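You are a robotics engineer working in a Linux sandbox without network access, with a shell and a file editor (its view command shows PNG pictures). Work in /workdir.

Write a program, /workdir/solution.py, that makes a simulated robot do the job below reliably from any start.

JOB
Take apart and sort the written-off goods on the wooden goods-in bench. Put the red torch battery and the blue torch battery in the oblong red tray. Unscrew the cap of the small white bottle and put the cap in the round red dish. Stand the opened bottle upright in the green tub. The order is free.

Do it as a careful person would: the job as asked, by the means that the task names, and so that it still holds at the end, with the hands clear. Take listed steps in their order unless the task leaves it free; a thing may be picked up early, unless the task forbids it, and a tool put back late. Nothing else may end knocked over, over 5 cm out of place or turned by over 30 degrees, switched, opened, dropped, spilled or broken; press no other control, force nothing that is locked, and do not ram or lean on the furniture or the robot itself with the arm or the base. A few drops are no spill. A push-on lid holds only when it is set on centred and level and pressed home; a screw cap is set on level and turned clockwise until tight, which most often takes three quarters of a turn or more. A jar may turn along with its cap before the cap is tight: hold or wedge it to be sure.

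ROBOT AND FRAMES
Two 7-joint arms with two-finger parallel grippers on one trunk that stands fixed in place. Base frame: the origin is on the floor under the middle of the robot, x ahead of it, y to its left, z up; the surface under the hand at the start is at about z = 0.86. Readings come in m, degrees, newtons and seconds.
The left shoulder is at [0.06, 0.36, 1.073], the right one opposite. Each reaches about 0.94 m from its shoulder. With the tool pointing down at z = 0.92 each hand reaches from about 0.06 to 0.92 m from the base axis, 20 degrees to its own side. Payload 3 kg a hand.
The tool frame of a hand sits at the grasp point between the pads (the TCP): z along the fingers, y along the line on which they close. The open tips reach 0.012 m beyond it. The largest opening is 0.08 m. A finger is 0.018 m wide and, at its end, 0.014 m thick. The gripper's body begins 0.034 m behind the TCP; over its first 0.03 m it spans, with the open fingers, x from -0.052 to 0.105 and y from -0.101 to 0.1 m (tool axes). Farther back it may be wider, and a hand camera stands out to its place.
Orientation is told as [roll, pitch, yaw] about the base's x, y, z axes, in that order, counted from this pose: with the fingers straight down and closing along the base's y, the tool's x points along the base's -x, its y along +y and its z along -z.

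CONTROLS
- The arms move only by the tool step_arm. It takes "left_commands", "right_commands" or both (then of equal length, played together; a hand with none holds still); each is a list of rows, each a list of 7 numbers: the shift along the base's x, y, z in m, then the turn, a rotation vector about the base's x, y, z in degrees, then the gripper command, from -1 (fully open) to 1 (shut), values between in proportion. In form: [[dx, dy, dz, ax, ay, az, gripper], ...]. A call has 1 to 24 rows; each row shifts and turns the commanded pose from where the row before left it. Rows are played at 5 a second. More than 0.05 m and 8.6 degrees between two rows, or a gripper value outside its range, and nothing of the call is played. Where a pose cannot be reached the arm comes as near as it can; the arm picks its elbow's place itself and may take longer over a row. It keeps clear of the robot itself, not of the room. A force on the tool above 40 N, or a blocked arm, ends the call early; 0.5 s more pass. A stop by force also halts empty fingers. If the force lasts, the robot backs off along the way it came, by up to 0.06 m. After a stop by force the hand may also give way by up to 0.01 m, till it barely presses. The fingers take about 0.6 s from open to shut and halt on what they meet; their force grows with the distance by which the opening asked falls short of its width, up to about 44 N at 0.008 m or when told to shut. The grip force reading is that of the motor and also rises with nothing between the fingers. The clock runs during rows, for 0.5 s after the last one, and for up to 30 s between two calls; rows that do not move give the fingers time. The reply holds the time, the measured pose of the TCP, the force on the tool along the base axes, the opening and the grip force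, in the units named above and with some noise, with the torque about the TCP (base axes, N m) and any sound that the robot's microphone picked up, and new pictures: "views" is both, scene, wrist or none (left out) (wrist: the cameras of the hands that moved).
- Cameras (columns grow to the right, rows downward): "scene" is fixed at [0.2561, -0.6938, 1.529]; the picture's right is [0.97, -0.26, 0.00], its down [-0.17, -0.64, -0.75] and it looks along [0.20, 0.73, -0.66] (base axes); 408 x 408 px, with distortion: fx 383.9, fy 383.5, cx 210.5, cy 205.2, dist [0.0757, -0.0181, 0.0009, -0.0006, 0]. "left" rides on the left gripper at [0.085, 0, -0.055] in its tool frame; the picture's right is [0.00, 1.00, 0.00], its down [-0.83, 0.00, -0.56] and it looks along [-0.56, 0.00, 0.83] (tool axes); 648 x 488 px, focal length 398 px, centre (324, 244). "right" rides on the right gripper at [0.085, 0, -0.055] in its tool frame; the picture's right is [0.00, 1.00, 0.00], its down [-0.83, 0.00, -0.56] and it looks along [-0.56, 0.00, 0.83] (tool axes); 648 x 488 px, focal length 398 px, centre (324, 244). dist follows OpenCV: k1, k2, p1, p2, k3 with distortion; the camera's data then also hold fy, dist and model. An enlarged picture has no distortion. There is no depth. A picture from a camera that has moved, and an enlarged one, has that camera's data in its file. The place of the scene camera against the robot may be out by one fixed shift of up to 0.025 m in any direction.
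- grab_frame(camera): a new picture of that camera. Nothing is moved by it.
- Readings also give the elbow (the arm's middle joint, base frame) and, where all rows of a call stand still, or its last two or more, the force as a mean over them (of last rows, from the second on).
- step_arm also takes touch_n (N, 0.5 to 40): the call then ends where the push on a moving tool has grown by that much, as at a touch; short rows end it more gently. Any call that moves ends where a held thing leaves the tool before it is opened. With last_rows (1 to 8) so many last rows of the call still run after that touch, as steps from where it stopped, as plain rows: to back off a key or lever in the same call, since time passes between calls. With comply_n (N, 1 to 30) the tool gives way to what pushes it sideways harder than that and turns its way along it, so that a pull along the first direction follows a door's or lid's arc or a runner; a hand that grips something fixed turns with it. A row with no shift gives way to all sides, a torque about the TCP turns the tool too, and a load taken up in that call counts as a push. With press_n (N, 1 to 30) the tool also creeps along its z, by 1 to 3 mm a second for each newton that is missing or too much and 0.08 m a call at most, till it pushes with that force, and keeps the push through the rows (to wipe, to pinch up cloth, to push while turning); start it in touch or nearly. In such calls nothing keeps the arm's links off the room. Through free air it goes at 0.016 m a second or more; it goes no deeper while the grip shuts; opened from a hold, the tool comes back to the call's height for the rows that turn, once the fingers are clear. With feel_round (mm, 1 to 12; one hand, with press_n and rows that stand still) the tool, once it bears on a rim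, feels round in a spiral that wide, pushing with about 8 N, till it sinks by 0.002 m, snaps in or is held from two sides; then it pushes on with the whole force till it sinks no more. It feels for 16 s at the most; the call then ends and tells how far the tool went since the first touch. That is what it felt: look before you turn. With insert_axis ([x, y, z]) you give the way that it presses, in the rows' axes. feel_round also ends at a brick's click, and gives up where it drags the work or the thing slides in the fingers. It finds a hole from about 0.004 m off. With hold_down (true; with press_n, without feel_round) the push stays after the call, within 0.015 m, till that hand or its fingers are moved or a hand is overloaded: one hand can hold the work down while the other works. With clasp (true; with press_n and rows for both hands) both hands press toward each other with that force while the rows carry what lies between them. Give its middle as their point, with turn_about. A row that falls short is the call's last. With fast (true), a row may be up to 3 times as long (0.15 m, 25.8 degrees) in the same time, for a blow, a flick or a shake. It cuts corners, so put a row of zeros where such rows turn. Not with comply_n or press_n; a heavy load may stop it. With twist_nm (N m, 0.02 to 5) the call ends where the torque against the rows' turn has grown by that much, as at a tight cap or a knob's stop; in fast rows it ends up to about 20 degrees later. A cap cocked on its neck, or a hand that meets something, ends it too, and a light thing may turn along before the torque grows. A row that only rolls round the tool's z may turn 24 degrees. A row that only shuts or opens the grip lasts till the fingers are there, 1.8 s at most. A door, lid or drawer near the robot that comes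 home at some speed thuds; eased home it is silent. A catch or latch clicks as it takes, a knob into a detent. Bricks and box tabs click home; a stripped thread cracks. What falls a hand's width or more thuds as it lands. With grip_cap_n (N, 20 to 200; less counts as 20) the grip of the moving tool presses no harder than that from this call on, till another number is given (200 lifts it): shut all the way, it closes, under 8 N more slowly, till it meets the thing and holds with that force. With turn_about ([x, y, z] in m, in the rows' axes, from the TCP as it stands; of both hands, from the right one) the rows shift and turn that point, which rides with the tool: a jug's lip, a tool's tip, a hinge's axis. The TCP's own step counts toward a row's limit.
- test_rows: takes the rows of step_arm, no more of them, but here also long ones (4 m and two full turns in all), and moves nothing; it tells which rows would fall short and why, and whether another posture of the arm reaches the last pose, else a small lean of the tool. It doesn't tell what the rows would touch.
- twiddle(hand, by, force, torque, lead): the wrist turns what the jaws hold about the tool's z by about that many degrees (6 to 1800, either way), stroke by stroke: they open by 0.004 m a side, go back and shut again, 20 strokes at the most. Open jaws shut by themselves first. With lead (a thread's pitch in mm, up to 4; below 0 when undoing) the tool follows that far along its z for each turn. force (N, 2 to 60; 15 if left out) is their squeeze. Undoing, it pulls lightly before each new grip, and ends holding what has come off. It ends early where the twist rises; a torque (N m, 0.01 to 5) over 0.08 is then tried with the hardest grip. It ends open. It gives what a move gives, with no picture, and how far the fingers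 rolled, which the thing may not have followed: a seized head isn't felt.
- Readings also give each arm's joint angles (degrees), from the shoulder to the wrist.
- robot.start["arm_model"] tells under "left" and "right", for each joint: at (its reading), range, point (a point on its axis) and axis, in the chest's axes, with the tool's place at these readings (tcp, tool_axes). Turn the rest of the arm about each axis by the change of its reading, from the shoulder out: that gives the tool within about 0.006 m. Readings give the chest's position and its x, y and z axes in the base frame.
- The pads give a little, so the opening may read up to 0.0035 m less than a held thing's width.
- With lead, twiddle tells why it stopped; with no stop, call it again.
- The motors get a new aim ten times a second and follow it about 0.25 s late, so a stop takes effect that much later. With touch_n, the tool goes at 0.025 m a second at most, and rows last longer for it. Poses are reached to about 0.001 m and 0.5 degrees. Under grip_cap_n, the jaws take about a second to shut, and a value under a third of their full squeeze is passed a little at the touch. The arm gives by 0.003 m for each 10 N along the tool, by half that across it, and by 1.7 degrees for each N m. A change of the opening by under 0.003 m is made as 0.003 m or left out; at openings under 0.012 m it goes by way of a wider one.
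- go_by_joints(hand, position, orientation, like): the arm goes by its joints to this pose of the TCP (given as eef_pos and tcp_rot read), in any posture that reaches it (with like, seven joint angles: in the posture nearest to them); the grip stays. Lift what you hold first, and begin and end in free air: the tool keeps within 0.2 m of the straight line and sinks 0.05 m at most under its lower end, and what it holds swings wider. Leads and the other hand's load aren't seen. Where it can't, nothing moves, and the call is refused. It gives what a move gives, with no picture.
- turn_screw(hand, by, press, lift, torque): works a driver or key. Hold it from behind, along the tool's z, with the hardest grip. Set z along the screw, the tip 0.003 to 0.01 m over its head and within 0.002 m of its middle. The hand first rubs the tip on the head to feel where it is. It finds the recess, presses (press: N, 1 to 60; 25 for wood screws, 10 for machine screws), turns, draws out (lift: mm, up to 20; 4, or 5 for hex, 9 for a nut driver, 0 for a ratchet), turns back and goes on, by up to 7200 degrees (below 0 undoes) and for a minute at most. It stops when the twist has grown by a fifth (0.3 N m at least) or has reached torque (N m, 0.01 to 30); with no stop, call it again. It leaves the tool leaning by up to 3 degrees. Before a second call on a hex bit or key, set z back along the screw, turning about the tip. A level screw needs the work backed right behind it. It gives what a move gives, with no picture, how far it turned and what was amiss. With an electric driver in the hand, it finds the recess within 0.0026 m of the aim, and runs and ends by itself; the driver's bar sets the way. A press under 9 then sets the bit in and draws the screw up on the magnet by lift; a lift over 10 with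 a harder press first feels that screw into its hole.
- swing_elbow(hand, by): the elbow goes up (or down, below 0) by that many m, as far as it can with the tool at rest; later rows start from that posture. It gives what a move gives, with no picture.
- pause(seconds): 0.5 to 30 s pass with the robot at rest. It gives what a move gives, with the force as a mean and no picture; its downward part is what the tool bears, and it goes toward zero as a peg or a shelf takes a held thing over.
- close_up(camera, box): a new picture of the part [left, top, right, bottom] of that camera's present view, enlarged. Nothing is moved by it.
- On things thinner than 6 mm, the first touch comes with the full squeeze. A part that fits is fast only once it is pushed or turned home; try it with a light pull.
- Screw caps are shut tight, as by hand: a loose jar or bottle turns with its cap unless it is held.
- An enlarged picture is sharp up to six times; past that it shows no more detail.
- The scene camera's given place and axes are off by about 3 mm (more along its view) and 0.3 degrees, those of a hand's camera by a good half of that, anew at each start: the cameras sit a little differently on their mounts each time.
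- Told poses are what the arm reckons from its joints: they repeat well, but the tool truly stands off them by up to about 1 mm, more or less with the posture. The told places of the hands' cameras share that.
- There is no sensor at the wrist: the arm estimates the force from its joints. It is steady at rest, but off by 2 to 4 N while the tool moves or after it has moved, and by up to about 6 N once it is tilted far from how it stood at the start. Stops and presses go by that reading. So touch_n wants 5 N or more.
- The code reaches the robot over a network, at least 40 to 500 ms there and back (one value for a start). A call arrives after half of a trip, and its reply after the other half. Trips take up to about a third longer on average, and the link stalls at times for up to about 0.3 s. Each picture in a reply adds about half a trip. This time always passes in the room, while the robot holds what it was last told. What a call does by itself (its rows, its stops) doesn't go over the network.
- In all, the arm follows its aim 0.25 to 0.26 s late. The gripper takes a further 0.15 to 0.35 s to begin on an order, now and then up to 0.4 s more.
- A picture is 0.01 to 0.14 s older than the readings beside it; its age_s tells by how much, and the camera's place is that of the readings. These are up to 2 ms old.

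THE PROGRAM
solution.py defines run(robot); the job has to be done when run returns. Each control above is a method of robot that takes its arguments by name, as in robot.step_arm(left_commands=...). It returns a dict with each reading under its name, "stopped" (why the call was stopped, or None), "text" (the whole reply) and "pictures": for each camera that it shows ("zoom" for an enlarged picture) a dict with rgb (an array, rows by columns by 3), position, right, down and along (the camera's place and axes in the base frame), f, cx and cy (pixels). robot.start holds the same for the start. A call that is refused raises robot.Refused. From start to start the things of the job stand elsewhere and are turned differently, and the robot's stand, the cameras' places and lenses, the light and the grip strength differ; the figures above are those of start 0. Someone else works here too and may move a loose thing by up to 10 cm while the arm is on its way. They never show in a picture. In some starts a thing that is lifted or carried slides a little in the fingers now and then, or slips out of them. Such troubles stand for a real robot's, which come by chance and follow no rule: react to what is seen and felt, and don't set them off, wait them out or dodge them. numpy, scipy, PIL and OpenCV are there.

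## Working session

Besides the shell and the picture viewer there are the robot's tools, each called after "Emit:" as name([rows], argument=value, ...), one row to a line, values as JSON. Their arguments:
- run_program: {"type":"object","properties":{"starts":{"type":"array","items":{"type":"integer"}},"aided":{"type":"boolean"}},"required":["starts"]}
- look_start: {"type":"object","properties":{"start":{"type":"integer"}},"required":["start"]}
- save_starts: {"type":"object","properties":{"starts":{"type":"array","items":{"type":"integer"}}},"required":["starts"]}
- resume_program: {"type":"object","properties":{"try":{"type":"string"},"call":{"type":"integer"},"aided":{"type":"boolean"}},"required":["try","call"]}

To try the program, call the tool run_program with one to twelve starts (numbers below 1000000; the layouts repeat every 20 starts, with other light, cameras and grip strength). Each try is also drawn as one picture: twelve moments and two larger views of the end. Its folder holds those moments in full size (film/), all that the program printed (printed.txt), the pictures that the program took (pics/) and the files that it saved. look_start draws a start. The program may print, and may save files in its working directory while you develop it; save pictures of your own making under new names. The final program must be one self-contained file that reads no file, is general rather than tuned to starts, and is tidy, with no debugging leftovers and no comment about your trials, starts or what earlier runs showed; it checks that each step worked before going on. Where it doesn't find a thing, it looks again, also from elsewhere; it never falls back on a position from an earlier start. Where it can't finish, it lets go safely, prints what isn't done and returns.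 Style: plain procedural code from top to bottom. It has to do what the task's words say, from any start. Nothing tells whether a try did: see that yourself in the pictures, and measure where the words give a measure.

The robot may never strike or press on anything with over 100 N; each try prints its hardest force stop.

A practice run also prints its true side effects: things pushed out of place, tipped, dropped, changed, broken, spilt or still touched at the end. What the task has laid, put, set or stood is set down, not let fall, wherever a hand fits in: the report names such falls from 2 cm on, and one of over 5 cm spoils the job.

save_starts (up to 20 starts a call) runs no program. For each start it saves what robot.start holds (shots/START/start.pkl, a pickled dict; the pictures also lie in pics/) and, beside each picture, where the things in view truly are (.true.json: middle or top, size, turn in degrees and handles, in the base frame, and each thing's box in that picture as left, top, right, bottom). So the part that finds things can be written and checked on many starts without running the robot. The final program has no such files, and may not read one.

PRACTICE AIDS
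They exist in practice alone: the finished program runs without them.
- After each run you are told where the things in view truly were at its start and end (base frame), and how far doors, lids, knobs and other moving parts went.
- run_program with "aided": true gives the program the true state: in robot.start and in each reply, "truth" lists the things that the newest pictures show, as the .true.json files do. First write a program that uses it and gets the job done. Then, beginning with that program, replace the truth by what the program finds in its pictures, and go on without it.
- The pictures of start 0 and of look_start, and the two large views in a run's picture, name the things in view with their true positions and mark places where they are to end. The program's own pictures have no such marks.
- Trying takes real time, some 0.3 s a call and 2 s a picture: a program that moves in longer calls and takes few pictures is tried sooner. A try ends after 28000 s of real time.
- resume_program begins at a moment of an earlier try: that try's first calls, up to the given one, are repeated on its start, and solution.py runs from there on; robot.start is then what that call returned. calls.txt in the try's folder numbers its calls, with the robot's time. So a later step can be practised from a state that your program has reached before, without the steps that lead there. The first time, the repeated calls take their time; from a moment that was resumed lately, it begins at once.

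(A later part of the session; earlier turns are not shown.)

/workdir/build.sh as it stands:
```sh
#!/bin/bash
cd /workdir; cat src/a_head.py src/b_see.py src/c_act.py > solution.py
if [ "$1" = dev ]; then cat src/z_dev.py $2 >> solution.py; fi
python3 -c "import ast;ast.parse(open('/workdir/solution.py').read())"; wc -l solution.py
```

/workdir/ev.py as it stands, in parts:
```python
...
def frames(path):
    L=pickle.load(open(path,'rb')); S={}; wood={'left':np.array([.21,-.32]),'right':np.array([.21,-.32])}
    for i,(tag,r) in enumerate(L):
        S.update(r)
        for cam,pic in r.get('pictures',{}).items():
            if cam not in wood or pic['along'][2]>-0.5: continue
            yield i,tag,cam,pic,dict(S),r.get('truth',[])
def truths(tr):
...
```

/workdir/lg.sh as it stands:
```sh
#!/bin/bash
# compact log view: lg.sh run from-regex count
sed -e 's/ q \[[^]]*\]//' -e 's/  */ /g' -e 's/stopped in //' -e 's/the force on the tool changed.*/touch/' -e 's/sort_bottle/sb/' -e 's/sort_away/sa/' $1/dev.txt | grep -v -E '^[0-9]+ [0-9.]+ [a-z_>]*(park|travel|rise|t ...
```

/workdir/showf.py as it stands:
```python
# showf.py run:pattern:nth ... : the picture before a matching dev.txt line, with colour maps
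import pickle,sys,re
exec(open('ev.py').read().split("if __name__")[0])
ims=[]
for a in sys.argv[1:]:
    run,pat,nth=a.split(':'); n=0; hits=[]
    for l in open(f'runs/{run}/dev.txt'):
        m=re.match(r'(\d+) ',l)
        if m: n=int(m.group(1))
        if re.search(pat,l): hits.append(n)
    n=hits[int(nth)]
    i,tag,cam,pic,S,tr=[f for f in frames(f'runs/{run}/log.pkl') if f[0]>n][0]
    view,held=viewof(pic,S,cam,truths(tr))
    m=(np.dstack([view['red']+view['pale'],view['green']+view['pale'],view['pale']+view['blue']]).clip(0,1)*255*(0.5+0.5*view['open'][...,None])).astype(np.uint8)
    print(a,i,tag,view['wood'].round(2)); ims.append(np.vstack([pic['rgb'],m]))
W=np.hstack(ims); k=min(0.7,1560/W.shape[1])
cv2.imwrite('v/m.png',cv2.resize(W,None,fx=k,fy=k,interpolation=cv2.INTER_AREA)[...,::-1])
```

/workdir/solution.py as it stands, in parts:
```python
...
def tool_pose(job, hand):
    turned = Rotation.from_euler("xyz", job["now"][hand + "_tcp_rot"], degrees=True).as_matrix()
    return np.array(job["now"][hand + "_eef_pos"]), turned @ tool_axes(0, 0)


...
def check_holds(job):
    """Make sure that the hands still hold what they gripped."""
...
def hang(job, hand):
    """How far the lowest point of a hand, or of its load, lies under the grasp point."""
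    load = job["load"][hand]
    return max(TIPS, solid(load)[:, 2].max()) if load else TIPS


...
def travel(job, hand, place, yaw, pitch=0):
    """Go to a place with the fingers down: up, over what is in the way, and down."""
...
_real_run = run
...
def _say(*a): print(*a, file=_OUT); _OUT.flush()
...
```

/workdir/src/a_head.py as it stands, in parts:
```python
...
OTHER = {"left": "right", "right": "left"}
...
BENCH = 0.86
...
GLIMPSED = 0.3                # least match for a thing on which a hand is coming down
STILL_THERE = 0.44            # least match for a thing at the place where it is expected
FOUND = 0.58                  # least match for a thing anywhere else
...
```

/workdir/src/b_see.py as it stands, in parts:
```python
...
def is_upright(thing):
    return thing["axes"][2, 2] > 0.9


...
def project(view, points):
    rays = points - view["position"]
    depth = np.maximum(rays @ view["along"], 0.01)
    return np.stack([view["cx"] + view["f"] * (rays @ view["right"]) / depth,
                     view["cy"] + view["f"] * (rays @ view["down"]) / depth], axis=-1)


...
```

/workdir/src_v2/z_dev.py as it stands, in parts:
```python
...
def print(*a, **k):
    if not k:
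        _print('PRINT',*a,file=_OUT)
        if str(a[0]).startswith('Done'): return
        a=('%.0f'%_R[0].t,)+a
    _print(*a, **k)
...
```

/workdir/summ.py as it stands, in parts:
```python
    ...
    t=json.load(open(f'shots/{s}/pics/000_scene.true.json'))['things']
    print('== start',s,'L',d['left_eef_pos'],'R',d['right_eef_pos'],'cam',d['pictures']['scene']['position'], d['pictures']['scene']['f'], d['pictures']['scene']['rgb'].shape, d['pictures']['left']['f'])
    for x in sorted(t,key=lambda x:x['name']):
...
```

```bash
cd /workdir && python3 - <<'E'
import pickle,numpy as np
for run in ('010_start3','010_start14','010_start10'):
    L=pickle.load(open(f'runs/{run}/log.pkl','rb'))
    for i,(tag,r) in enumerate(L):
        if 'close_on' in tag and 'take_top' in tag and 'right_eef_pos' in r: tcp=r['right_eef_pos']
        if 'see_in_holder' in tag and r.get('truth'): b=[t for t in r['truth'] if t['name']=='pill bottle']
        if 'put>lower' in tag and 40<i<80 and 'right_eef_pos' in r: print('  ',i,r['right_eef_pos'],r['stopped'] and 'touch',r['right_gripper_width'])
    print(run,tcp,b)
E
python3 showf.py '010_start3:in holder:0' '010_start10:in holder:0' '010_start3:track tub:1' '010_start10:track tub:1'
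```

```text
   44 [0.452, -0.3526, 0.8849] None 0.0435
   45 [0.452, -0.3524, 0.8775] None 0.0435
   72 [0.6219, -0.3528, 0.9632] None 0.0354
   73 [0.6223, -0.3523, 0.9625] touch 0.0354
   74 [0.6214, -0.3528, 0.9627] None 0.0354
010_start3 [0.4709, -0.1502, 1.1304] [{'name': 'pill bottle', 'centre': [0.472, -0.148, 1.08], 'size': [0.052, 0.052, 0.096], 'yaw': -165.0, 'tilt': 0, 'foot_top_z': [1.032, 1.128]}]
   44 [0.5495, -0.1988, 0.8845] None 0.0434
   45 [0.5506, -0.1986, 0.8784] None 0.0434
   72 [0.7213, -0.1999, 0.9622] None 0.0355
   73 [0.722, -0.2001, 0.9604] touch 0.0355
   74 [0.721, -0.2004, 0.9606] None 0.0355
010_start14 [0.5654, 0.0024, 1.1287] [{'name': 'pill bottle', 'centre': [0.567, 0.002, 1.08], 'size': [0.052, 0.052, 0.096], 'yaw': -164.0, 'tilt': 0, 'foot_top_z': [1.032, 1.128]}]
   52 [0.4482, -0.1999, 0.8835] None 0.0437
   53 [0.449, -0.2004, 0.8781] None 0.0437
010_start10 [0.4698, -0.0053, 1.1239] [{'name': 'pill bottle', 'centre': [0.47, -0.005, 1.079], 'size': [0.052, 0.052, 0.096], 'yaw': -164.0, 'tilt': 1, 'foot_top_z': [1.031, 1.128]}]
010_start3:in holder:0 55 take_top>see_in_holder>see_in_holder [ 0.19 -0.33]
010_start10:in holder:0 63 take_top>see_in_holder>see_in_holder [ 0.19 -0.32]
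010_start3:track tub:1 71 sort_bottle>put [ 0.19 -0.33]
010_start10:track tub:1 79 sort_bottle>put [ 0.18 -0.32]
```

View /workdir/v/m.png

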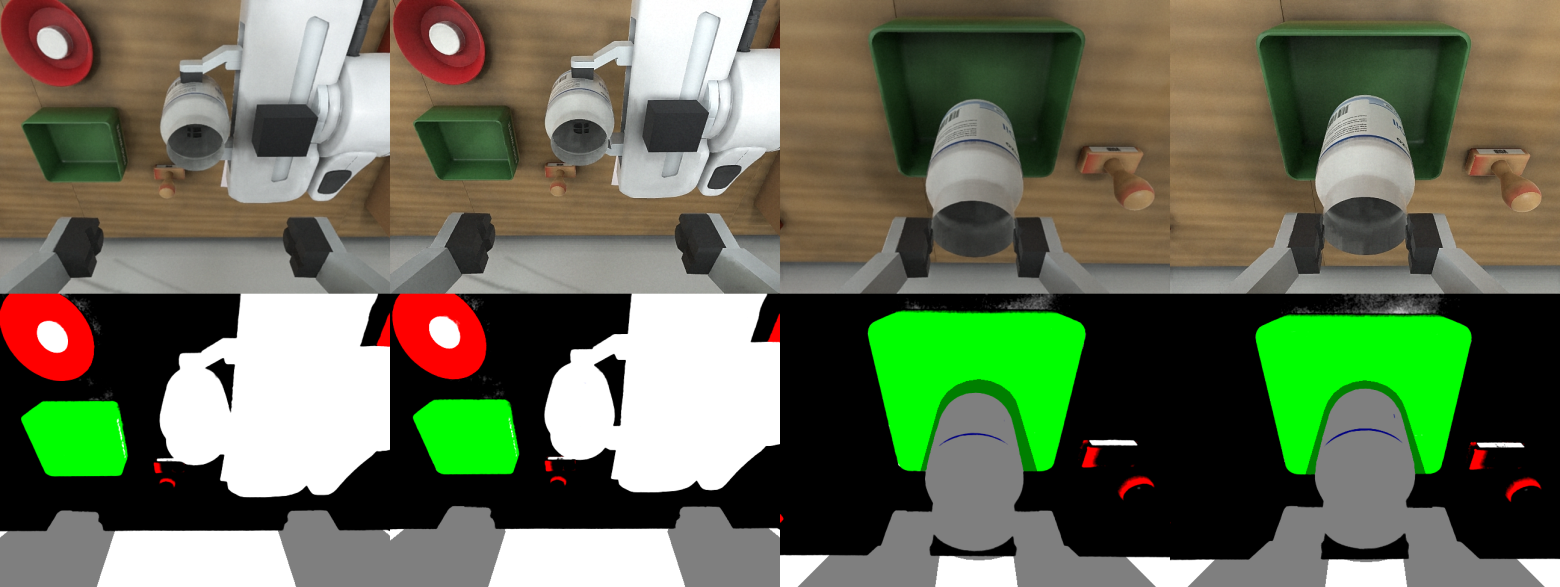

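```bash
cd /workdir && sed -i 's/^STILL_THERE = 0.44 /STILL_THERE = 0.5  /' src/a_head.py && python3 - <<'E'
import pickle
T={i:[round(v,4) for v in pickle.load(open(f'shots/{i}/start.pkl','rb'))['left_eef_pos']] for i in range(20)}
open('t_base.py','w').write('''
_POS=%r
def _layout(robot): return min(_POS,key=lambda i:np.linalg.norm(np.array(_POS[i])-robot.start['left_eef_pos']))
_F=[None]
def _drop(job,hand):
    _say('INJECT',_F[0],hand); _F[0]=None
    job['robot'].step_arm(**{hand+'_commands':[[0]*6+[-1]]*3}); job['now'].update(job['robot'].step_arm(**{hand+'_commands':[[0]*6+[1]]*5}))
    check_holds(job)
_put=put
def put(job,hand,target):
    n=job['load'][hand]['name']
    if _F[0] and _F[0][0]==n:
        what=_F[0][1]
        if what=='at':
            box=job['things'][target]['middle']; p=np.array([box[0]+_F[0][2],box[1]+_F[0][3],BENCH+_F[0][4]+hang(job,hand)])
            travel(job,hand,p,_F[0][5] if len(_F[0])>5 else 0,_F[0][6] if len(_F[0])>6 else 0); _drop(job,hand)
        if what=='holder': _drop(job,OTHER[hand])
    _put(job,hand,target)
_hand_over=hand_over
def hand_over(job,top,holder):
    if _F[0] and _F[0][0]=='capped':
        p=tool_pose(job,top)[0]; travel(job,top,np.array([p[0]+_F[0][1],p[1]+_F[0][2],BENCH+_F[0][3]+hang(job,top)]),_F[0][4],_F[0][5]); _drop(job,top)
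    _hand_over(job,top,holder)
def _test(robot):
    _F[0]=_SCEN.get(_layout(robot)); print('scenario',_F[0]); _real_run(robot)
'''%T)
E
cat > t_s.py <<'E'
_SCEN={0:('cap','at',0.0,0.11,0.2),1:('cap','at',0.01,0.0,0.12),2:('bottle','at',-0.08,0.14,0.12,0,15),5:('bottle','at',0.0,0.0,0.1,0,20),7:('red battery','at',-0.03,0.0,0.1,30,30),8:('cap','holder')}
E
cat t_base.py t_s.py > /tmp/t.py; ./build.sh dev /tmp/t.py; python3 -m pyflakes solution.py 2>/dev/null | head
```

```text
1082 solution.py
```

Emit:
run_program(starts=[0,1,2,5,7,8], aided=true)

```text
start 0: the program ran to its end; ended at 498 s after 318 calls; force stops 0; side effects: none; picture: runs/011_start0/film.png
truly, at the start (base frame, m): torch battery middle [0.37, 0.05, 0.89], turned 180.0 degrees; faulty goods tray top [0.43, 0.25, 0.864], turned -180.0 degrees; torch battery middle [0.49, 0.06, 0.89], turned 180.0 degrees; pill bottle middle [0.47, -0.1, 0.908], turned -180.0 degrees; ball dish top [0.45, -0.3, 0.864], turned 180.0 degrees; food waste tub top [0.62, -0.3, 0.863], turned -180.0 degrees; lid middle [0.47, -0.1, 0.95], turned 180.0 degrees; ball dish middle [0.45, -0.3, 0.878], turned 180.0 degrees; food waste tub middle [0.62, -0.3, 0.89], turned -180.0 degrees; faulty goods tray middle [0.43, 0.25, 0.882], turned -180.0 degrees; rubber stamp middle [0.7, -0.15, 0.899], turned -90.0 degrees; delivery note middle [0.65, 0.04, 0.86], turned -94.0 degrees; empty carton middle [0.7, 0.42, 0.95], turned -87.0 degrees
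truly, at the end (base frame, m): torch battery middle [0.444, 0.251, 0.894], turned 180.0 degrees; faulty goods tray top [0.43, 0.25, 0.864], turned -180.0 degrees; torch battery middle [0.479, 0.155, 0.89], turned 178.0 degrees; pill bottle middle [0.622, -0.3, 0.912], turned -164.0 degrees; ball dish top [0.45, -0.3, 0.864], turned 180.0 degrees; food waste tub top [0.62, -0.3, 0.863], turned 180.0 degrees; lid middle [0.451, -0.302, 0.873], turned 68.0 degrees; ball dish middle [0.45, -0.3, 0.878], turned 180.0 degrees; faulty goods tray middle [0.43, 0.25, 0.882], turned -180.0 degrees
truly, parts that move: can press ram slides from 0 (shut) to 105 (open) mm: 0 at the start, 0 to 0 on the way, 0 at the end
0 scenario ('cap', 'at', 0.0, 0.11, 0.2)
89 Mishap: the right hand did not get to [ 0.45  -0.192  1.072].
97 Mishap: the cap slipped out of the right hand.
98 Mishap: the right hand did not get to [ 0.451 -0.192  1.147].
161 Mishap: the cap is not where it was expected.
181 Mishap: the blue battery is not where it was expected.
213 Mishap: the blue battery has moved.
235 Mishap: the blue battery has moved.
302 Mishap: the cap is not where it was expected.
376 Mishap: the blue battery has moved.
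398 Mishap: the blue battery has moved.
420 Mishap: the blue battery has moved.
443 Mishap: the blue battery has moved.
476 Mishap: the blue battery has moved.
498 Not done: the blue battery into the tray.

start 1: the program ran to its end; ended at 323 s after 210 calls; force stops 0; side effects: none; picture: runs/011_start1/film.png
truly, at the start (base frame, m): torch battery middle [0.37, 0.0, 0.89], turned 180.0 degrees; faulty goods tray top [0.43, 0.2, 0.864], turned 180.0 degrees; torch battery middle [0.49, 0.01, 0.89], turned 180.0 degrees; pill bottle middle [0.47, -0.15, 0.908], turned 180.0 degrees; ball dish top [0.45, -0.35, 0.864], turned 180.0 degrees; food waste tub top [0.62, -0.35, 0.863], turned 180.0 degrees; lid middle [0.47, -0.15, 0.95], turned 180.0 degrees; ball dish middle [0.45, -0.35, 0.878], turned 180.0 degrees; food waste tub middle [0.62, -0.35, 0.89], turned 180.0 degrees; delivery note middle [0.65, -0.01, 0.86], turned -94.0 degrees; rubber stamp middle [0.7, -0.2, 0.899], turned -90.0 degrees; faulty goods tray middle [0.43, 0.2, 0.882], turned 180.0 degrees; empty carton middle [0.7, 0.37, 0.95], turned -87.0 degrees
truly, at the end (base frame, m): torch battery middle [0.383, 0.2, 0.894], turned 180.0 degrees; faulty goods tray top [0.43, 0.2, 0.864], turned 180.0 degrees; torch battery middle [0.442, 0.199, 0.894], turned 180.0 degrees; pill bottle middle [0.62, -0.349, 0.912], turned -164.0 degrees; ball dish top [0.45, -0.35, 0.864], turned -180.0 degrees; food waste tub top [0.62, -0.35, 0.863], turned 180.0 degrees; ball dish middle [0.45, -0.35, 0.878], turned -180.0 degrees; lid middle [0.464, -0.35, 0.873], turned -50.0 degrees; faulty goods tray middle [0.43, 0.2, 0.882], turned 180.0 degrees
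truly, parts that move: can press ram slides from 0 (shut) to 105 (open) mm: 0 at the start, 0 to 0 on the way, 0 at the end
0 scenario ('cap', 'at', 0.01, 0.0, 0.12)
94 Mishap: the cap slipped out of the right hand.
184 Mishap: the cap is not where it was expected.
282 Mishap: the cap is not where it was expected.
300 Mishap: the cap is not where it was expected.
317 Mishap: the cap is not where it was expected.
323 Not done: the cap into the dish.

start 2: the program ran to its end; ended at 537 s after 281 calls; force stops 0; side effects: pill bottle tipped; pill bottle was dropped, not set down; picture: runs/011_start2/film.png
truly, at the start (base frame, m): torch battery middle [0.37, 0.05, 0.89], turned 180.0 degrees; faulty goods tray top [0.43, 0.25, 0.864], turned 180.0 degrees; torch battery middle [0.49, 0.06, 0.89], turned 180.0 degrees; pill bottle middle [0.47, -0.1, 0.908], turned 180.0 degrees; ball dish top [0.45, -0.3, 0.864], turned 180.0 degrees; food waste tub top [0.62, -0.3, 0.863], turned 180.0 degrees; food waste tub middle [0.62, -0.3, 0.89], turned 180.0 degrees; delivery note middle [0.65, 0.04, 0.86], turned -94.0 degrees; lid middle [0.47, -0.1, 0.95], turned 180.0 degrees; ball dish middle [0.45, -0.3, 0.878], turned 180.0 degrees; can press ram middle [0.669, -0.65, 1.091], slid to 0.0 (shut 0.0, open 0.105); faulty goods tray middle [0.43, 0.25, 0.882], turned 180.0 degrees; rubber stamp middle [0.7, -0.15, 0.899], turned -90.0 degrees; can press lever middle [0.765, -0.674, 1.202], turned to 0.0 degrees (shut 0.0, open 135.0); empty carton middle [0.7, 0.42, 0.95], turned -87.0 degrees
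truly, at the end (base frame, m): torch battery middle [0.384, 0.253, 0.894], turned 180.0 degrees; faulty goods tray top [0.43, 0.251, 0.864], turned -180.0 degrees; torch battery middle [0.446, 0.253, 0.881], turned 90.0 degrees; pill bottle middle [0.415, -0.208, 0.885], turned 88.0 degrees; ball dish top [0.452, -0.302, 0.864], turned 180.0 degrees; food waste tub top [0.62, -0.3, 0.863], turned 180.0 degrees; lid middle [0.449, -0.303, 0.873], turned 59.0 degrees; ball dish middle [0.452, -0.302, 0.878], turned 180.0 degrees; faulty goods tray middle [0.43, 0.251, 0.882], turned -180.0 degrees; can press ram middle [0.669, -0.65, 1.091], slid to 0.0 (shut 0.0, open 0.105)
truly, parts that move: can press ram slides from 0 (shut) to 105 (open) mm: 0 at the start, 0 to 0 on the way, 0 at the end; can press lever turns from 0 (shut) to 135 (open) degrees: 0 at the start, 0 to 0 on the way, 0 at the end
0 scenario ('bottle', 'at', -0.08, 0.14, 0.12, 0, 15)
87 Mishap: the cap has not come off.
210 Mishap: the bottle slipped out of the right hand.
233 Mishap: the bottle could not be reached without touching something.
272 Mishap: the blue battery slipped out of the left hand.
391 Mishap: the bottle could not be reached without touching something.
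421 Mishap: the bottle could not be reached without touching something.
452 Mishap: the bottle could not be reached without touching something.
482 Mishap: the bottle could not be reached without touching something.
512 Mishap: the bottle could not be reached without touching something.
536 Not done: the bottle into the tub.

start 5: the program ran to its end; ended at 332 s after 178 calls; force stops 0; side effects: none; picture: runs/011_start5/film.png
truly, at the start (base frame, m): torch battery middle [0.42, 0.05, 0.89], turned 180.0 degrees; faulty goods tray top [0.48, 0.25, 0.864], turned -180.0 degrees; torch battery middle [0.54, 0.06, 0.89], turned 180.0 degrees; pill bottle middle [0.52, -0.1, 0.908], turned -180.0 degrees; ball dish top [0.5, -0.3, 0.864], turned 180.0 degrees; food waste tub top [0.67, -0.3, 0.863], turned -180.0 degrees; ball dish middle [0.5, -0.3, 0.878], turned 180.0 degrees; food waste tub middle [0.67, -0.3, 0.89], turned -180.0 degrees; lid middle [0.52, -0.1, 0.95], turned 180.0 degrees; faulty goods tray middle [0.48, 0.25, 0.882], turned -180.0 degrees; can press ram middle [0.719, -0.65, 1.091], slid to 0.0 (shut 0.0, open 0.105); rubber stamp middle [0.75, -0.15, 0.899], turned -90.0 degrees; delivery note middle [0.7, 0.04, 0.86], turned -94.0 degrees
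truly, at the end (base frame, m): torch battery middle [0.437, 0.249, 0.894], turned -180.0 degrees; faulty goods tray top [0.48, 0.25, 0.864], turned -180.0 degrees; torch battery middle [0.498, 0.249, 0.894], turned 180.0 degrees; pill bottle middle [0.66, -0.301, 0.912], turned -167.0 degrees; ball dish top [0.5, -0.3, 0.864], turned 180.0 degrees; food waste tub top [0.662, -0.3, 0.863], turned 180.0 degrees; lid middle [0.499, -0.301, 0.873], turned -4.0 degrees; ball dish middle [0.5, -0.3, 0.878], turned 180.0 degrees; faulty goods tray middle [0.48, 0.25, 0.882], turned -180.0 degrees
truly, parts that move: can press ram slides from 0 (shut) to 105 (open) mm: 0 at the start, 0 to 0 on the way, 0 at the end
0 scenario ('bottle', 'at', 0.0, 0.0, 0.1, 0, 20)
156 Mishap: the bottle slipped out of the right hand.

start 7: the program ran to its end; ended at 658 s after 424 calls; force stops 3, the hardest at 43 N; side effects: cell red was dropped, not set down; torch battery was let fall 9 cm into its place; picture: runs/011_start7/film.png
truly, at the start (base frame, m): torch battery middle [0.47, 0.1, 0.89], turned 180.0 degrees; faulty goods tray top [0.53, 0.3, 0.864], turned -180.0 degrees; torch battery middle [0.59, 0.11, 0.89], turned 180.0 degrees; pill bottle middle [0.57, -0.05, 0.908], turned -180.0 degrees; ball dish top [0.55, -0.25, 0.864], turned 180.0 degrees; food waste tub top [0.72, -0.25, 0.863], turned -180.0 degrees; faulty goods tray middle [0.53, 0.3, 0.882], turned -180.0 degrees; ball dish middle [0.55, -0.25, 0.878], turned 180.0 degrees; lid middle [0.57, -0.05, 0.95], turned 180.0 degrees; food waste tub middle [0.72, -0.25, 0.89], turned -180.0 degrees; can press ram middle [0.769, -0.6, 1.091], slid to 0.0 (shut 0.0, open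 0.105); empty carton middle [0.8, 0.47, 0.95], turned -87.0 degrees; delivery note middle [0.75, 0.09, 0.86], turned -94.0 degrees
truly, at the end (base frame, m): torch battery middle [0.501, 0.332, 0.881], turned 133.0 degrees; faulty goods tray top [0.53, 0.3, 0.864], turned -180.0 degrees; torch battery middle [0.546, 0.302, 0.894], turned 180.0 degrees; pill bottle middle [0.721, -0.249, 0.912], turned -165.0 degrees; ball dish top [0.55, -0.25, 0.864], turned 180.0 degrees; faulty goods tray middle [0.53, 0.3, 0.882], turned -180.0 degrees
truly, parts that move: can press ram slides from 0 (shut) to 105 (open) mm: 0 at the start, 0 to 0 on the way, 0 at the end; can press lever turns from 0 (shut) to 135 (open) degrees: 0 at the start, 0 to 0 on the way, 0 at the end
0 scenario ('red battery', 'at', -0.03, 0.0, 0.1, 30, 30)
226 Mishap: the red battery slipped out of the left hand.
282 Mishap: the red battery is not where it was expected.
352 Mishap: the red battery could not be reached without touching something.
380 Mishap: the red battery is not where it was expected.
440 Mishap: the red battery is not where it was expected.
506 Mishap: the red battery could not be reached without touching something.
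567 Mishap: the red battery is not where it was expected.
589 Mishap: the red battery is not where it was expected.
658 Not done: the red battery into the tray.

start 8: the program ran to its end; ended at 316 s after 167 calls; force stops 0; side effects: none; picture: runs/011_start8/film.png
truly, at the start (base frame, m): torch battery middle [0.37, 0.05, 0.89], turned 180.0 degrees; faulty goods tray top [0.43, 0.25, 0.864], turned -180.0 degrees; torch battery middle [0.49, 0.06, 0.89], turned 180.0 degrees; pill bottle middle [0.47, -0.1, 0.908], turned -180.0 degrees; ball dish top [0.45, -0.3, 0.864], turned 180.0 degrees; food waste tub top [0.62, -0.3, 0.863], turned -180.0 degrees; food waste tub middle [0.62, -0.3, 0.89], turned -180.0 degrees; lid middle [0.47, -0.1, 0.95], turned 180.0 degrees; ball dish middle [0.45, -0.3, 0.878], turned 180.0 degrees; rubber stamp middle [0.7, -0.15, 0.899], turned -90.0 degrees; delivery note middle [0.65, 0.04, 0.86], turned -94.0 degrees; can press ram middle [0.669, -0.65, 1.091], slid to 0.0 (shut 0.0, open 0.105); faulty goods tray middle [0.43, 0.25, 0.882], turned -180.0 degrees; empty carton middle [0.7, 0.42, 0.95], turned -87.0 degrees; can press lever middle [0.765, -0.673, 1.202], turned to 0.0 degrees (shut 0.0, open 135.0)
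truly, at the end (base frame, m): torch battery middle [0.384, 0.249, 0.894], turned 179.0 degrees; faulty goods tray top [0.43, 0.25, 0.864], turned -180.0 degrees; torch battery middle [0.444, 0.248, 0.894], turned -180.0 degrees; pill bottle middle [0.62, -0.301, 0.912], turned -163.0 degrees; ball dish top [0.45, -0.3, 0.864], turned 180.0 degrees; food waste tub top [0.62, -0.3, 0.863], turned -180.0 degrees; lid middle [0.45, -0.301, 0.873], turned -1.0 degrees; ball dish middle [0.45, -0.3, 0.878], turned 180.0 degrees; faulty goods tray middle [0.43, 0.25, 0.882], turned -180.0 degrees; can press ram middle [0.669, -0.65, 1.091], slid to 0.0 (shut 0.0, open 0.105)
truly, parts that move: can press ram slides from 0 (shut) to 105 (open) mm: 0 at the start, 0 to 0 on the way, 0 at the end; can press lever turns from 0 (shut) to 135 (open) degrees: 0 at the start, 0 to 0 on the way, 0 at the end
0 scenario ('cap', 'holder')
94 Mishap: the bottle slipped out of the left hand.
```

```bash
cd /workdir && grep -E "cap|blue|PRINT|INJECT" runs/011_start0/dev.txt | grep -v "note .* -$" | cut -c1-130 | head -40; ./lg.sh runs/011_start0 'blue battery is not' 16 | grep pick; python3 showf.py '011_start0:blue battery has moved:0' '011_start0:blue battery has moved:2' '011_start0:note cap \[:0' '011_start0:track FAILED cap:0'
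```

```text
PRINT scenario ('cap', 'at', 0.0, 0.11, 0.2)
     note blue battery [0.4875 0.0605 0.8892] U 0.94 err [-2  1 -1] tilt 0
     note blue battery [0.49   0.0555 0.8892] U 0.97 err [ 0 -4 -1] tilt 0
PRINT Mishap: the right hand did not get to [ 0.45  -0.192  1.072].
INJECT ('cap', 'at', 0.0, 0.11, 0.2) right
PRINT Mishap: the cap slipped out of the right hand.
PRINT Mishap: the right hand did not get to [ 0.451 -0.192  1.147].
     note cap [ 0.432 -0.222  0.868] U 0.91 err [ 0 -2 -1] tilt 0
     track cap [ 0.431 -0.214  0.868] U 0.39 err [-1  6 -1] tilt 0 off 8.1
     track FAILED cap [ 0.4305 -0.214   0.868 ] U 0.26 err [-1  6 -1] tilt 0
PRINT Mishap: the cap is not where it was expected.
     note cap [ 0.431 -0.222  0.868] U 0.88 err [-1 -2 -1] tilt 0
     track blue battery [0.487  0.0595 0.8892] U 0.94 err [-3  0 -1] tilt 0 off 5.0
     track FAILED blue battery [0.487  0.0595 0.8892] U 0.0 err [  8 -95  -1] tilt 0
PRINT Mishap: the blue battery is not where it was expected.
     note blue battery [0.477  0.154  0.8892] U 0.68 err [-2 -1 -1] tilt 0
     note blue battery [0.48   0.1505 0.8892] U 0.92 err [ 1 -4 -1] tilt 0
     track blue battery [0.4785 0.1515 0.8892] U 0.37 err [ 0 -3 -1] tilt 0 off 1.8
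     track blue battery [0.4785 0.1485 0.8892] U 0.35 err [ 0 -6 -1] tilt 0 off 3.0
     track blue battery [0.475  0.1345 0.8892] U 0.47 err [ -4 -20  -1] tilt 0 off 14.4
PRINT Mishap: the blue battery has moved.
     note blue battery [0.477  0.154  0.8892] U 0.71 err [-2 -1 -1] tilt 0
     track blue battery [0.4785 0.152  0.8892] U 0.36 err [ 0 -3 -1] tilt 0 off 2.5
     track blue battery [0.4785 0.149  0.8892] U 0.35 err [ 0 -6 -1] tilt 0 off 3.0
     track blue battery [0.4745 0.1335 0.8892] U 0.47 err [ -4 -21  -1] tilt 0 off 16.0
PRINT Mishap: the blue battery has moved.
     note blue battery [0.477  0.154  0.8892] U 0.73 err [-2 -1 -1] tilt 0
     track cap [ 0.431 -0.214  0.868] U 0.39 err [-1  6 -1] tilt 0 off 8.0
     track FAILED cap [ 0.431 -0.213  0.868] U 0.26 err [-1  7 -1] tilt 0
PRINT Mishap: the cap is not where it was expected.
     note cap [ 0.432  -0.2215  0.868 ] U 0.89 err [ 0 -1 -1] tilt 0
     track cap [ 0.4305 -0.2215  0.868 ] U 0.93 err [-1 -1 -1] tilt 0 off 1.5
     track cap [ 0.4305 -0.221   0.868 ] U 0.93 err [-1 -1 -1] tilt 0 off 0.5
     track cap [ 0.4305 -0.221   0.868 ] U 0.93 err [-1 -1 -1] tilt 0 off 0.0
     track cap [ 0.4534 -0.304   0.872 ] U 0.92 err [ 2 -2 -1] tilt 0 off 2.9
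     track blue battery [0.4785 0.151  0.8892] U 0.35 err [ 0 -4 -1] tilt 0 off 3.4
     track blue battery [0.4785 0.1485 0.8892] U 0.33 err [ 0 -6 -1] tilt 0 off 2.5
     track blue battery [0.475  0.1345 0.8892] U 0.46 err [ -4 -20  -1] tilt 0 off 14.4
PRINT Mishap: the blue battery has moved.
     note blue battery [0.4775 0.154  0.8892] U 0.72 err [-1 -1 -1] tilt 0
109 202.1 sa>fetch>pick L [0.4803, 0.1504, 1.0287] yaw -90 F [-0.3, 0.3, -1.0] w 0.0799 g 0.0 
112 205.0 sa>fetch>pick L [0.4786, 0.1513, 1.0286] yaw -90 F [-0.1, -1.3, -1.3] w 0.059 g 0.0 
113 206.3 sa>fetch>pick L [0.4784, 0.1522, 0.9483] yaw -90 F [-1.8, -0.7, -1.8] w 0.059 g 0.1 
116 208.8 sa>fetch>pick L [0.4787, 0.149, 0.9484] yaw -90 F [-1.2, -1.1, -1.3] w 0.059 g 0.1 
117 211.5 sa>fetch>pick L [0.4783, 0.1489, 0.9007] yaw -90 F [-0.9, -1.5, 0.5] w 0.059 g 0.0 
125 224.5 sa>fetch>pick L [0.4762, 0.1538, 1.0286] yaw -90 F [-0.2, -2.1, -1.6] w 0.0799 g 0.0 
011_start0:blue battery has moved:0 119 sort_away>fetch>pick [ 0.15 -0.25]
011_start0:blue battery has moved:2 231 sort_away>fetch>pick [ 0.13 -0.23]
011_start0:note cap \[:0 73 find [ 0.15 -0.3 ]
011_start0:track FAILED cap:0 82 sort_away>fetch>pick [ 0.15 -0.28]
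```

View /workdir/v/m.png

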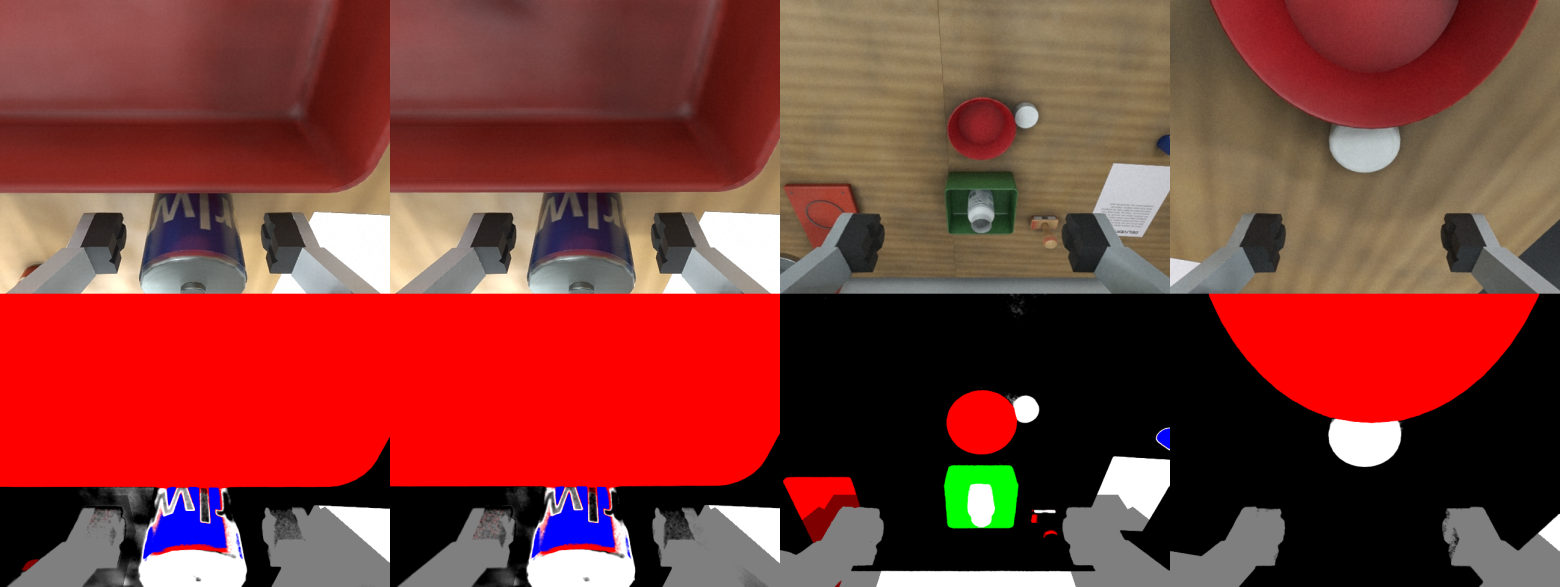

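```bash
cd /workdir && grep -E "cap|PRINT" runs/011_start1/dev.txt | grep -v "note .* -$" | cut -c1-110 | head -14; echo; ./lg.sh runs/011_start2 'hand_over' 20 | grep -E "unscrew|holder|PRINT|close_on"; grep -E "rolled|strokes" runs/011_start2/dev.txt | sed 's/.*q \[[^]]*\]//' | cut -c1-300;  ./lg.sh runs/011_start2 'bottle slipped' 14 | grep -v "note .* -$"; echo; grep -E "red bat|PRINT|STOP" runs/011_start7/dev.txt | sed -n '/slipped/,$p' | grep -v "note .* -$" | sed -e 's/ q \[[^]]*\]//' | cut -c1-170 | head -24; python3 showf.py '011_start1:note cap \[:0' '011_start1:track FAILED cap:0' '011_start2:track bottle.* L:0' '011_start7:slipped:0'
```

```text
PRINT scenario ('cap', 'at', 0.01, 0.0, 0.12)
INJECT ('cap', 'at', 0.01, 0.0, 0.12) right
PRINT Mishap: the cap slipped out of the right hand.
     note cap [ 0.4575 -0.349   0.885 ] L32 0.84 err [-1 -1 12] tilt 0
     track cap [ 0.4555 -0.35    0.885 ] L32 0.65 err [-3 -2 12] tilt 0 off 2.2
     track cap [ 0.448 -0.355  0.885] L32 0.48 err [-11  -7  12] tilt 0 off 9.0
     track FAILED cap [ 0.4616 -0.3493  0.885 ] L0 0.44 err [-2  1 12] tilt 0
PRINT Mishap: the cap is not where it was expected.
     note cap [ 0.4615 -0.351   0.885 ] L9 0.85 err [-2 -1 12] tilt 0
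     track FAILED cap [ 0.4615 -0.349   0.885 ] L10 0.43 err [-2  1 12] tilt 0
PRINT Mishap: the cap is not where it was expected.
     note cap [ 0.462 -0.351  0.885] L-162 0.85 err [-2 -1 12] tilt 0
     track FAILED cap [ 0.461 -0.349  0.885] L-169 0.42 err [-3  1 12] tilt 0
PRINT Mishap: the cap is not where it was expected.

30 55.0 hand_over>hand_over>close_on L [0.471, -0.0979, 1.0536] yaw 25 F [3.3, 0.1, -0.3] w 0.0499 g 24.0 
32 57.5 sb>unscrew L [0.471, -0.0979, 1.0536] yaw 24 F [3.0, 0.0, -0.3] w 0.0499 g 24.0 
33 81.5 sb>unscrew R [0.4713, -0.0988, 1.1334] yaw -140 F [-0.2, -0.9, -0.2] w 0.0437 g 26.2 ## fingers rolled: -400.0 ## strokes: 3 STOP it has come 
34 83.4 sb>unscrew R [0.4712, -0.0989, 1.1578] yaw -140 F [0.9, -1.5, -0.2] w 0.0335 g 0.1 STOP row 7 (right hand): the held thing left the tool; the 
36 86.8 sb>unscrew R [0.4712, -0.099, 1.1581] yaw -140 F [0.8, -1.5, -0.4] w 0.0636 g 0.1 
PRINT Mishap: the cap has not come off.
 in holder bottle [ 0.4704 -0.0999 1.0831] U 0.75 err [-1 -2 1] tilt 0 axis [-0. -0.01 1. ]
43 102.6 sb>take_top>close_on R [0.4704, -0.0999, 1.1271] yaw 0 F [0.7, -1.3, 0.6] w 0.0437 g 25.9 
45 105.6 sb>unscrew L [0.4702, -0.0983, 1.0543] yaw -141 F [1.5, -0.5, 1.1] w 0.0488 g 46.2 
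46 142.3 sb>unscrew R [0.4714, -0.0996, 1.1403] yaw -114 F [0.5, -2.7, -0.7] w 0.0425 g 51.7 ## fingers rolled: -340.0 ## strokes: 6 STOP it has come 
47 144.8 sb>unscrew R [0.4714, -0.0998, 1.1706] yaw -114 F [2.0, -1.8, -0.1] w 0.0429 g 27.4 
  ## fingers rolled: -400.0 ## strokes: 3 STOP it has come off its thread and is still held
  ## fingers rolled: -340.0 ## strokes: 6 STOP it has come off its thread and is still held
PRINT Mishap: the bottle slipped out of the right hand.
 note bottle [ 0.416 -0.219 0.886] L-178 0.88 err [-4 -2 0] tilt 90
87 222.2 sb>fetch>pick R [0.4345, -0.2188, 1.0219] yaw -179 F [0.0, 0.9, 0.2] w 0.08 g 0.0 
 track bottle [ 0.422 -0.217 0.886] L178 0.79 err [2 0 0] tilt 90 off 6.3
90 225.2 sb>fetch>pick R [0.4411, -0.2171, 1.0224] yaw 179 F [-0.4, 0.1, 0.6] w 0.0608 g 0.1 
91 226.5 sb>fetch>pick R [0.4411, -0.2178, 0.9419] yaw 179 F [-0.4, -1.7, 0.0] w 0.0608 g 0.2 
 track bottle [ 0.421 -0.217 0.886] L178 0.82 err [1 0 0] tilt 90 off 1.0
94 229.1 sb>fetch>pick R [0.4396, -0.2173, 0.9419] yaw 178 F [-0.5, -1.2, -0.3] w 0.0608 g 0.0 
95 231.6 sb>fetch>pick R [0.4402, -0.2178, 0.9083] yaw 178 F [0.7, -2.6, 3.0] w 0.0608 g 0.2 STOP row 9 (right hand): touch
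PRINT Mishap: the bottle could not be reached without touching something.
 note bottle [ 0.4155 -0.211 0.886 ] L178 0.89 err [-4 -3 1] tilt 91
104 250.7 sa>fetch>pick L [0.4866, 0.0571, 1.0283] yaw 0 F [0.6, 0.5, 0.4] w 0.0796 g 0.0 
 track blue battery [0.49 0.061 0.8892] U 0.94 err [ 0 1 -1] tilt 0 off 5.4
107 253.7 sa>fetch>pick L [0.4902, 0.0618, 1.0285] yaw 0 F [1.4, 0.3, 0.4] w 0.0597 g 0.0 

PRINT Mishap: the red battery slipped out of the left hand.
     note red battery [0.5135 0.347  0.8804] L44 0.58 err [13 15 -1] tilt 90
     note red battery [0.634  0.346  0.8764] L89 0.59 err [ 88  44 -18] tilt 0
     track FAILED red battery [0.627  0.346  0.8764] L89 0.1 err [ 81  44 -18] tilt 0
PRINT Mishap: the red battery is not where it was expected.
     note red battery [0.474  0.3445 0.8804] L2 0.6 err [-27  13  -1] tilt 90
     track red battery [0.486  0.3535 0.8804] L3 0.58 err [-15  22  -1] tilt 90 off 15.0
     track red battery [0.494  0.3465 0.8804] L4 0.59 err [-7 15 -1] tilt 90 off 10.6
217 350.2 sort_away>fetch>pick L [0.494, 0.3466, 0.9173] yaw -176 F [-1.1, 0.3, 0.2] w 0.0431 g 0.2  STOP stopped in row 7 (left hand): the force on the tool changed by a
PRINT Mishap: the red battery could not be reached without touching something.
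     note red battery [0.628  0.254  0.8764] L88 0.66 err [ 82 -48 -18] tilt 0
     note red battery [0.6315 0.3425 0.8764] L90 0.72 err [ 86  41 -18] tilt 0
233 376.9 sort_away>fetch>pick L [0.6321, 0.3422, 1.0048] yaw -89 F [-0.2, -0.6, 0.9] w 0.08 g 0.0  STOP stopped in row 1 (left hand): the force on the tool passed its li
     track FAILED red battery [0.6075 0.3355 0.8804] L90 0.26 err [ 62  34 -14] tilt 0
PRINT Mishap: the red battery is not where it was expected.
     note red battery [0.474  0.344  0.8804] L2 0.62 err [-27  12  -1] tilt 90
     note red battery [0.634  0.3425 0.8764] L89 0.69 err [ 88  41 -18] tilt 0
273 436.9 sort_away>fetch>pick L [0.6348, 0.3425, 1.0056] yaw 90 F [-0.5, 0.7, 2.4] w 0.08 g 0.1  STOP stopped in row 1 (left hand): the force on the tool passed its limi
     track FAILED red battery [0.627  0.3425 0.8764] L89 0.1 err [ 81  41 -18] tilt 0
PRINT Mishap: the red battery is not where it was expected.
     note red battery [0.476  0.348  0.8804] L9 0.59 err [-25  16  -1] tilt 90
     track red battery [0.4895 0.356  0.8804] L9 0.62 err [-11  24  -1] tilt 90 off 15.7
     track red battery [0.4825 0.349  0.8804] L9 0.6 err [-18  17  -1] tilt 90 off 9.9
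321 504.5 sort_away>fetch>pick L [0.4832, 0.3487, 0.9173] yaw 10 F [-1.0, -1.0, 1.8] w 0.0425 g 0.1  STOP stopped in row 7 (left hand): the force on the tool changed by a
011_start1:note cap \[:0 43 find [ 0.19 -0.28]
011_start1:track FAILED cap:0 103 put>confirm>look_into [ 0.19 -0.29]
011_start2:track bottle.* L:0 89 sort_bottle>fetch>pick [ 0.18 -0.28]
011_start7:slipped:0 135 find [ 0.23 -0.38]
```

View /workdir/v/m.png

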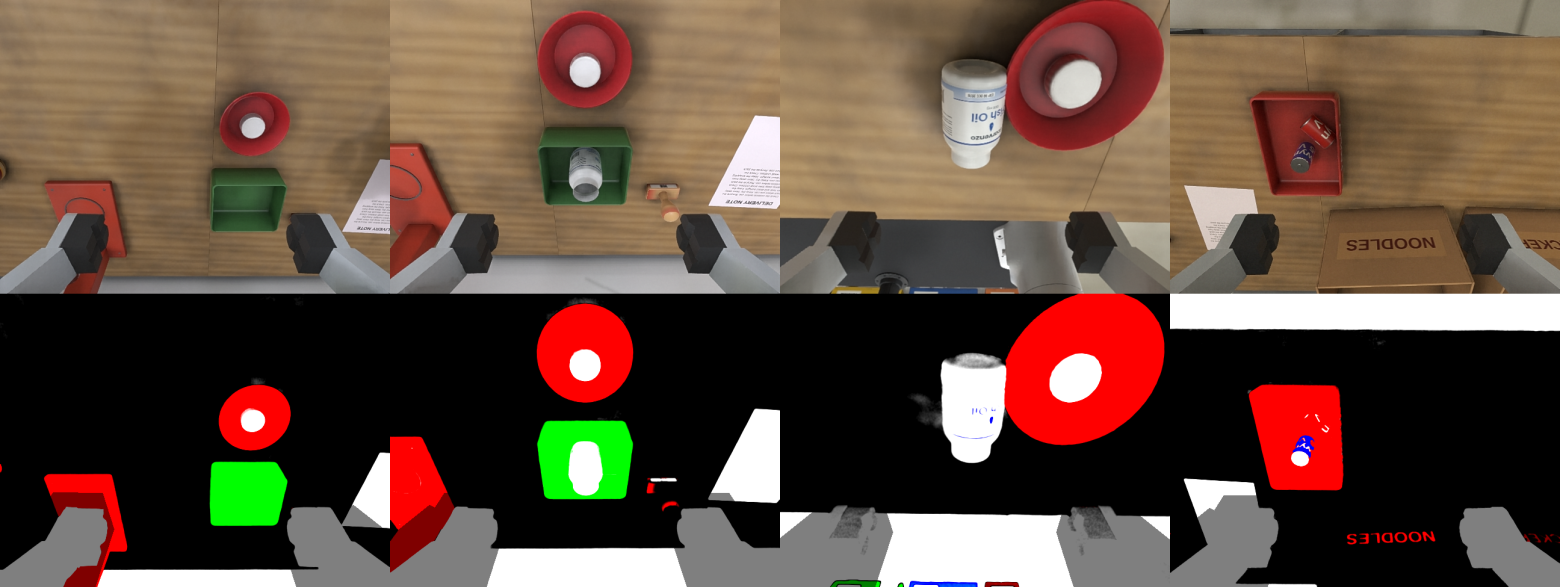

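```bash
cd /workdir && grep -E "^(3[5-9]|4[0-6]) " runs/011_start0/dev.txt | sed -e 's/ q \[[^]]*\]//' | cut -c1-150; python3 - <<'E'
import pickle
L=pickle.load(open('runs/011_start0/log.pkl','rb'))
for i in (36,37,41,42): print(i,L[i][0],L[i][1]['text'][:260].replace('\n',' | '))
L=pickle.load(open('runs/011_start7/log.pkl','rb'))
for i in (231,232,233): print(i,L[i][0],L[i][1]['text'][:400].replace('\n',' | '))
print([t for t in L[0][1]['truth'] if t['name'] in ('empty carton','rubber stamp')])
E
cat > /tmp/c1.py <<'E'
exec(open('ev.py').read().split("if __name__")[0])
import random; random.seed(1)
ims=[]
for run in ('011_start7','010_start13','009_start10','010_start11','011_start2','005_start6','005_start4'):
    got=[]
    for i,tag,cam,pic,S,tr in frames(f'runs/{run}/log.pkl'):
        for t in truths(tr).get('red battery',[]):
            if is_upright(t) or t['middle'][2]>0.9 or pic['position'][2]<1.05: continue
            v=dict(pic); p=project(v,t['middle']); s=int(0.05*v['f']/((t['middle']-v['position'])@v['along']))
            if s<p[0]<648-s and s<p[1]<400-s and all(np.linalg.norm(np.r_[pic['position'],t['middle']*3]-g)>0.07 for g in got):
                got.append(np.r_[pic['position'],t['middle']*3]); ims.append(cv2.resize(pic['rgb'][int(p[1])-s:int(p[1])+s,int(p[0])-s:int(p[0])+s],(150,150)))
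ims=ims[:40]
while len(ims)%10: ims.append(ims[0]*0)
cv2.imwrite('v/m.png',np.vstack([np.hstack(ims[i:i+10]) for i in range(0,len(ims),10)])[...,::-1])
E
python3 /tmp/c1.py
```

```text
35 85.7 sort_away>put>travel R [0.4549, -0.1684, 1.1519] yaw 55 F [-1.1, -0.4, 0.4] w 0.0431 g 22.2 
36 88.0 sort_away>put>travel R [0.4502, -0.1919, 1.1474] yaw 0 F [1.0, 1.6, 1.8] w 0.0431 g 22.0 
37 89.3 sort_away>put>travel R [0.4516, -0.1909, 1.0815] yaw 0 F [-1.5, -2.0, 21.6] w 0.0431 g 21.7 
38 90.2 sort_away>put>travel R [0.4507, -0.1918, 1.0742] yaw 0 F [-2.6, -3.4, 24.9] w 0.0431 g 22.0 
39 91.9 sort_away>put R [0.4506, -0.1921, 1.0739] yaw 0 F [-2.2, -4.1, 24.7] w 0.0801 g 0.0  ## heard: thud
40 96.8 sort_away>put R [0.4509, -0.1917, 1.0739] yaw 0 F [-3.8, -3.5, 26.1] w 0.0 g 27.3 
41 98.3 find>travel>rise R [0.4486, -0.1932, 1.1367] yaw 0 F [0.4, 1.8, 0.9] w 0.0 g 26.7 
42 99.2 take_top>travel>rise R [0.4481, -0.1929, 1.1468] yaw 0 F [-1.2, -0.3, 0.1] w 0.0 g 27.4 
43 100.7 sort_bottle>take_top>travel R [0.4698, -0.1, 1.1946] yaw 0 F [-1.2, 0.1, 1.5] w 0.0801 g 0.0 
46 103.9 sort_bottle>take_top R [0.468, -0.1027, 1.1466] yaw 0 F [1.0, -0.9, 1.3] w 0.0673 g 0.1 
36 sort_away>put>travel time: 88.0 | left_eef_pos: [0.4689, -0.0981, 1.0554] | left_tcp_rot: [11.6, -89.9, -101.8] | left_contact_force: [-1.1, -0.9, -1.0] | left_moment: [-0.17, -0.05, 0.26] | left_gripper_width: 0.0486 | left_grasp_force: 24.3 | left_joint angles: [140.1, -60.2, -91.0, 127.6, 93
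37 sort_away>put>travel time: 89.3 | left_eef_pos: [0.4698, -0.0963, 1.0494] | left_tcp_rot: [15.1, -89.2, -105.1] | left_contact_force: [1.0, 2.1, -14.1] | left_moment: [0.23, -0.06, 0.3] | left_gripper_width: 0.0486 | left_grasp_force: 24.5 | left_joint angles: [140.2, -60.2, -91.5, 127.7, 93.7,
41 find>travel>rise time: 98.3 | left_eef_pos: [0.4689, -0.0981, 1.0555] | left_tcp_rot: [13.5, -89.9, -103.7] | left_contact_force: [-0.2, 1.1, 0.1] | left_moment: [-0.14, 0.05, 0.12] | left_gripper_width: 0.0486 | left_grasp_force: 24.2 | left_joint angles: [140.2, -60.2, -91.0, 127.6, 93.6,
42 take_top>travel>rise time: 99.2 | left_eef_pos: [0.4691, -0.0979, 1.0554] | left_tcp_rot: [9.1, -89.9, -99.3] | left_contact_force: [-0.4, 0.7, -0.7] | left_moment: [-0.15, 0.11, 0.16] | left_gripper_width: 0.0486 | left_grasp_force: 24.5 | left_joint angles: [140.1, -60.2, -91.0, 127.7, 93.6, 
231 fetch>park>travel time: 372.7 | left_eef_pos: [0.3296, 0.4195, 1.2495] | left_tcp_rot: [-0.1, 0.2, -0.3] | left_contact_force: [-1.0, -0.3, 0.5] | left_moment: [0.05, -0.12, 0.0] | left_gripper_width: 0.08 | left_grasp_force: 0.0 | left_joint angles: [1.6, -50.2, -8.1, 134.3, -6.2, 95.8, -4.5] | left_elbow: [-0.1299, 0.377, 1.3378] | right_eef_pos: [0.3307, -0.4199, 1.2498] | right_tcp_rot: [0.1, -0.1, 0.1] | right_contact_force: [0.1, 
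232 fetch>pick>travel time: 376.2 | left_eef_pos: [0.6329, 0.3422, 1.0048] | left_tcp_rot: [0.2, 0.2, -89.4] | left_contact_force: [-0.2, -0.2, 0.7] | left_moment: [-0.04, -0.02, 0.0] | left_gripper_width: 0.08 | left_grasp_force: 0.1 | left_joint angles: [22.0, 8.7, -20.8, 118.4, 3.6, 53.3, -90.1] | left_elbow: [0.186, 0.341, 1.374] | right_eef_pos: [0.3306, -0.4203, 1.2498] | right_tcp_rot: [0.1, -0.2, 0.1] | right_contact_force: [0.5, 0.
233 sort_away>fetch>pick time: 376.9 | left_eef_pos: [0.6321, 0.3422, 1.0048] | left_tcp_rot: [0.7, 0.2, -89.4] | left_contact_force: [-0.2, -0.6, 0.9] | left_moment: [0.03, -0.07, -0.02] | left_gripper_width: 0.08 | left_grasp_force: 0.0 | left_joint angles: [22.0, 8.4, -20.7, 118.9, 3.5, 52.6, -90.0] | left_elbow: [0.1852, 0.341, 1.3741] | right_eef_pos: [0.3305, -0.4201, 1.2499] | right_tcp_rot: [0.1, -0.1, 0.1] | right_contact_force: [0.2,
[{'name': 'empty carton', 'centre': [0.8, 0.47, 0.95], 'size': [0.26, 0.2, 0.18], 'yaw': -87.0, 'tilt': 0, 'foot_top_z': [0.86, 1.04]}]
```

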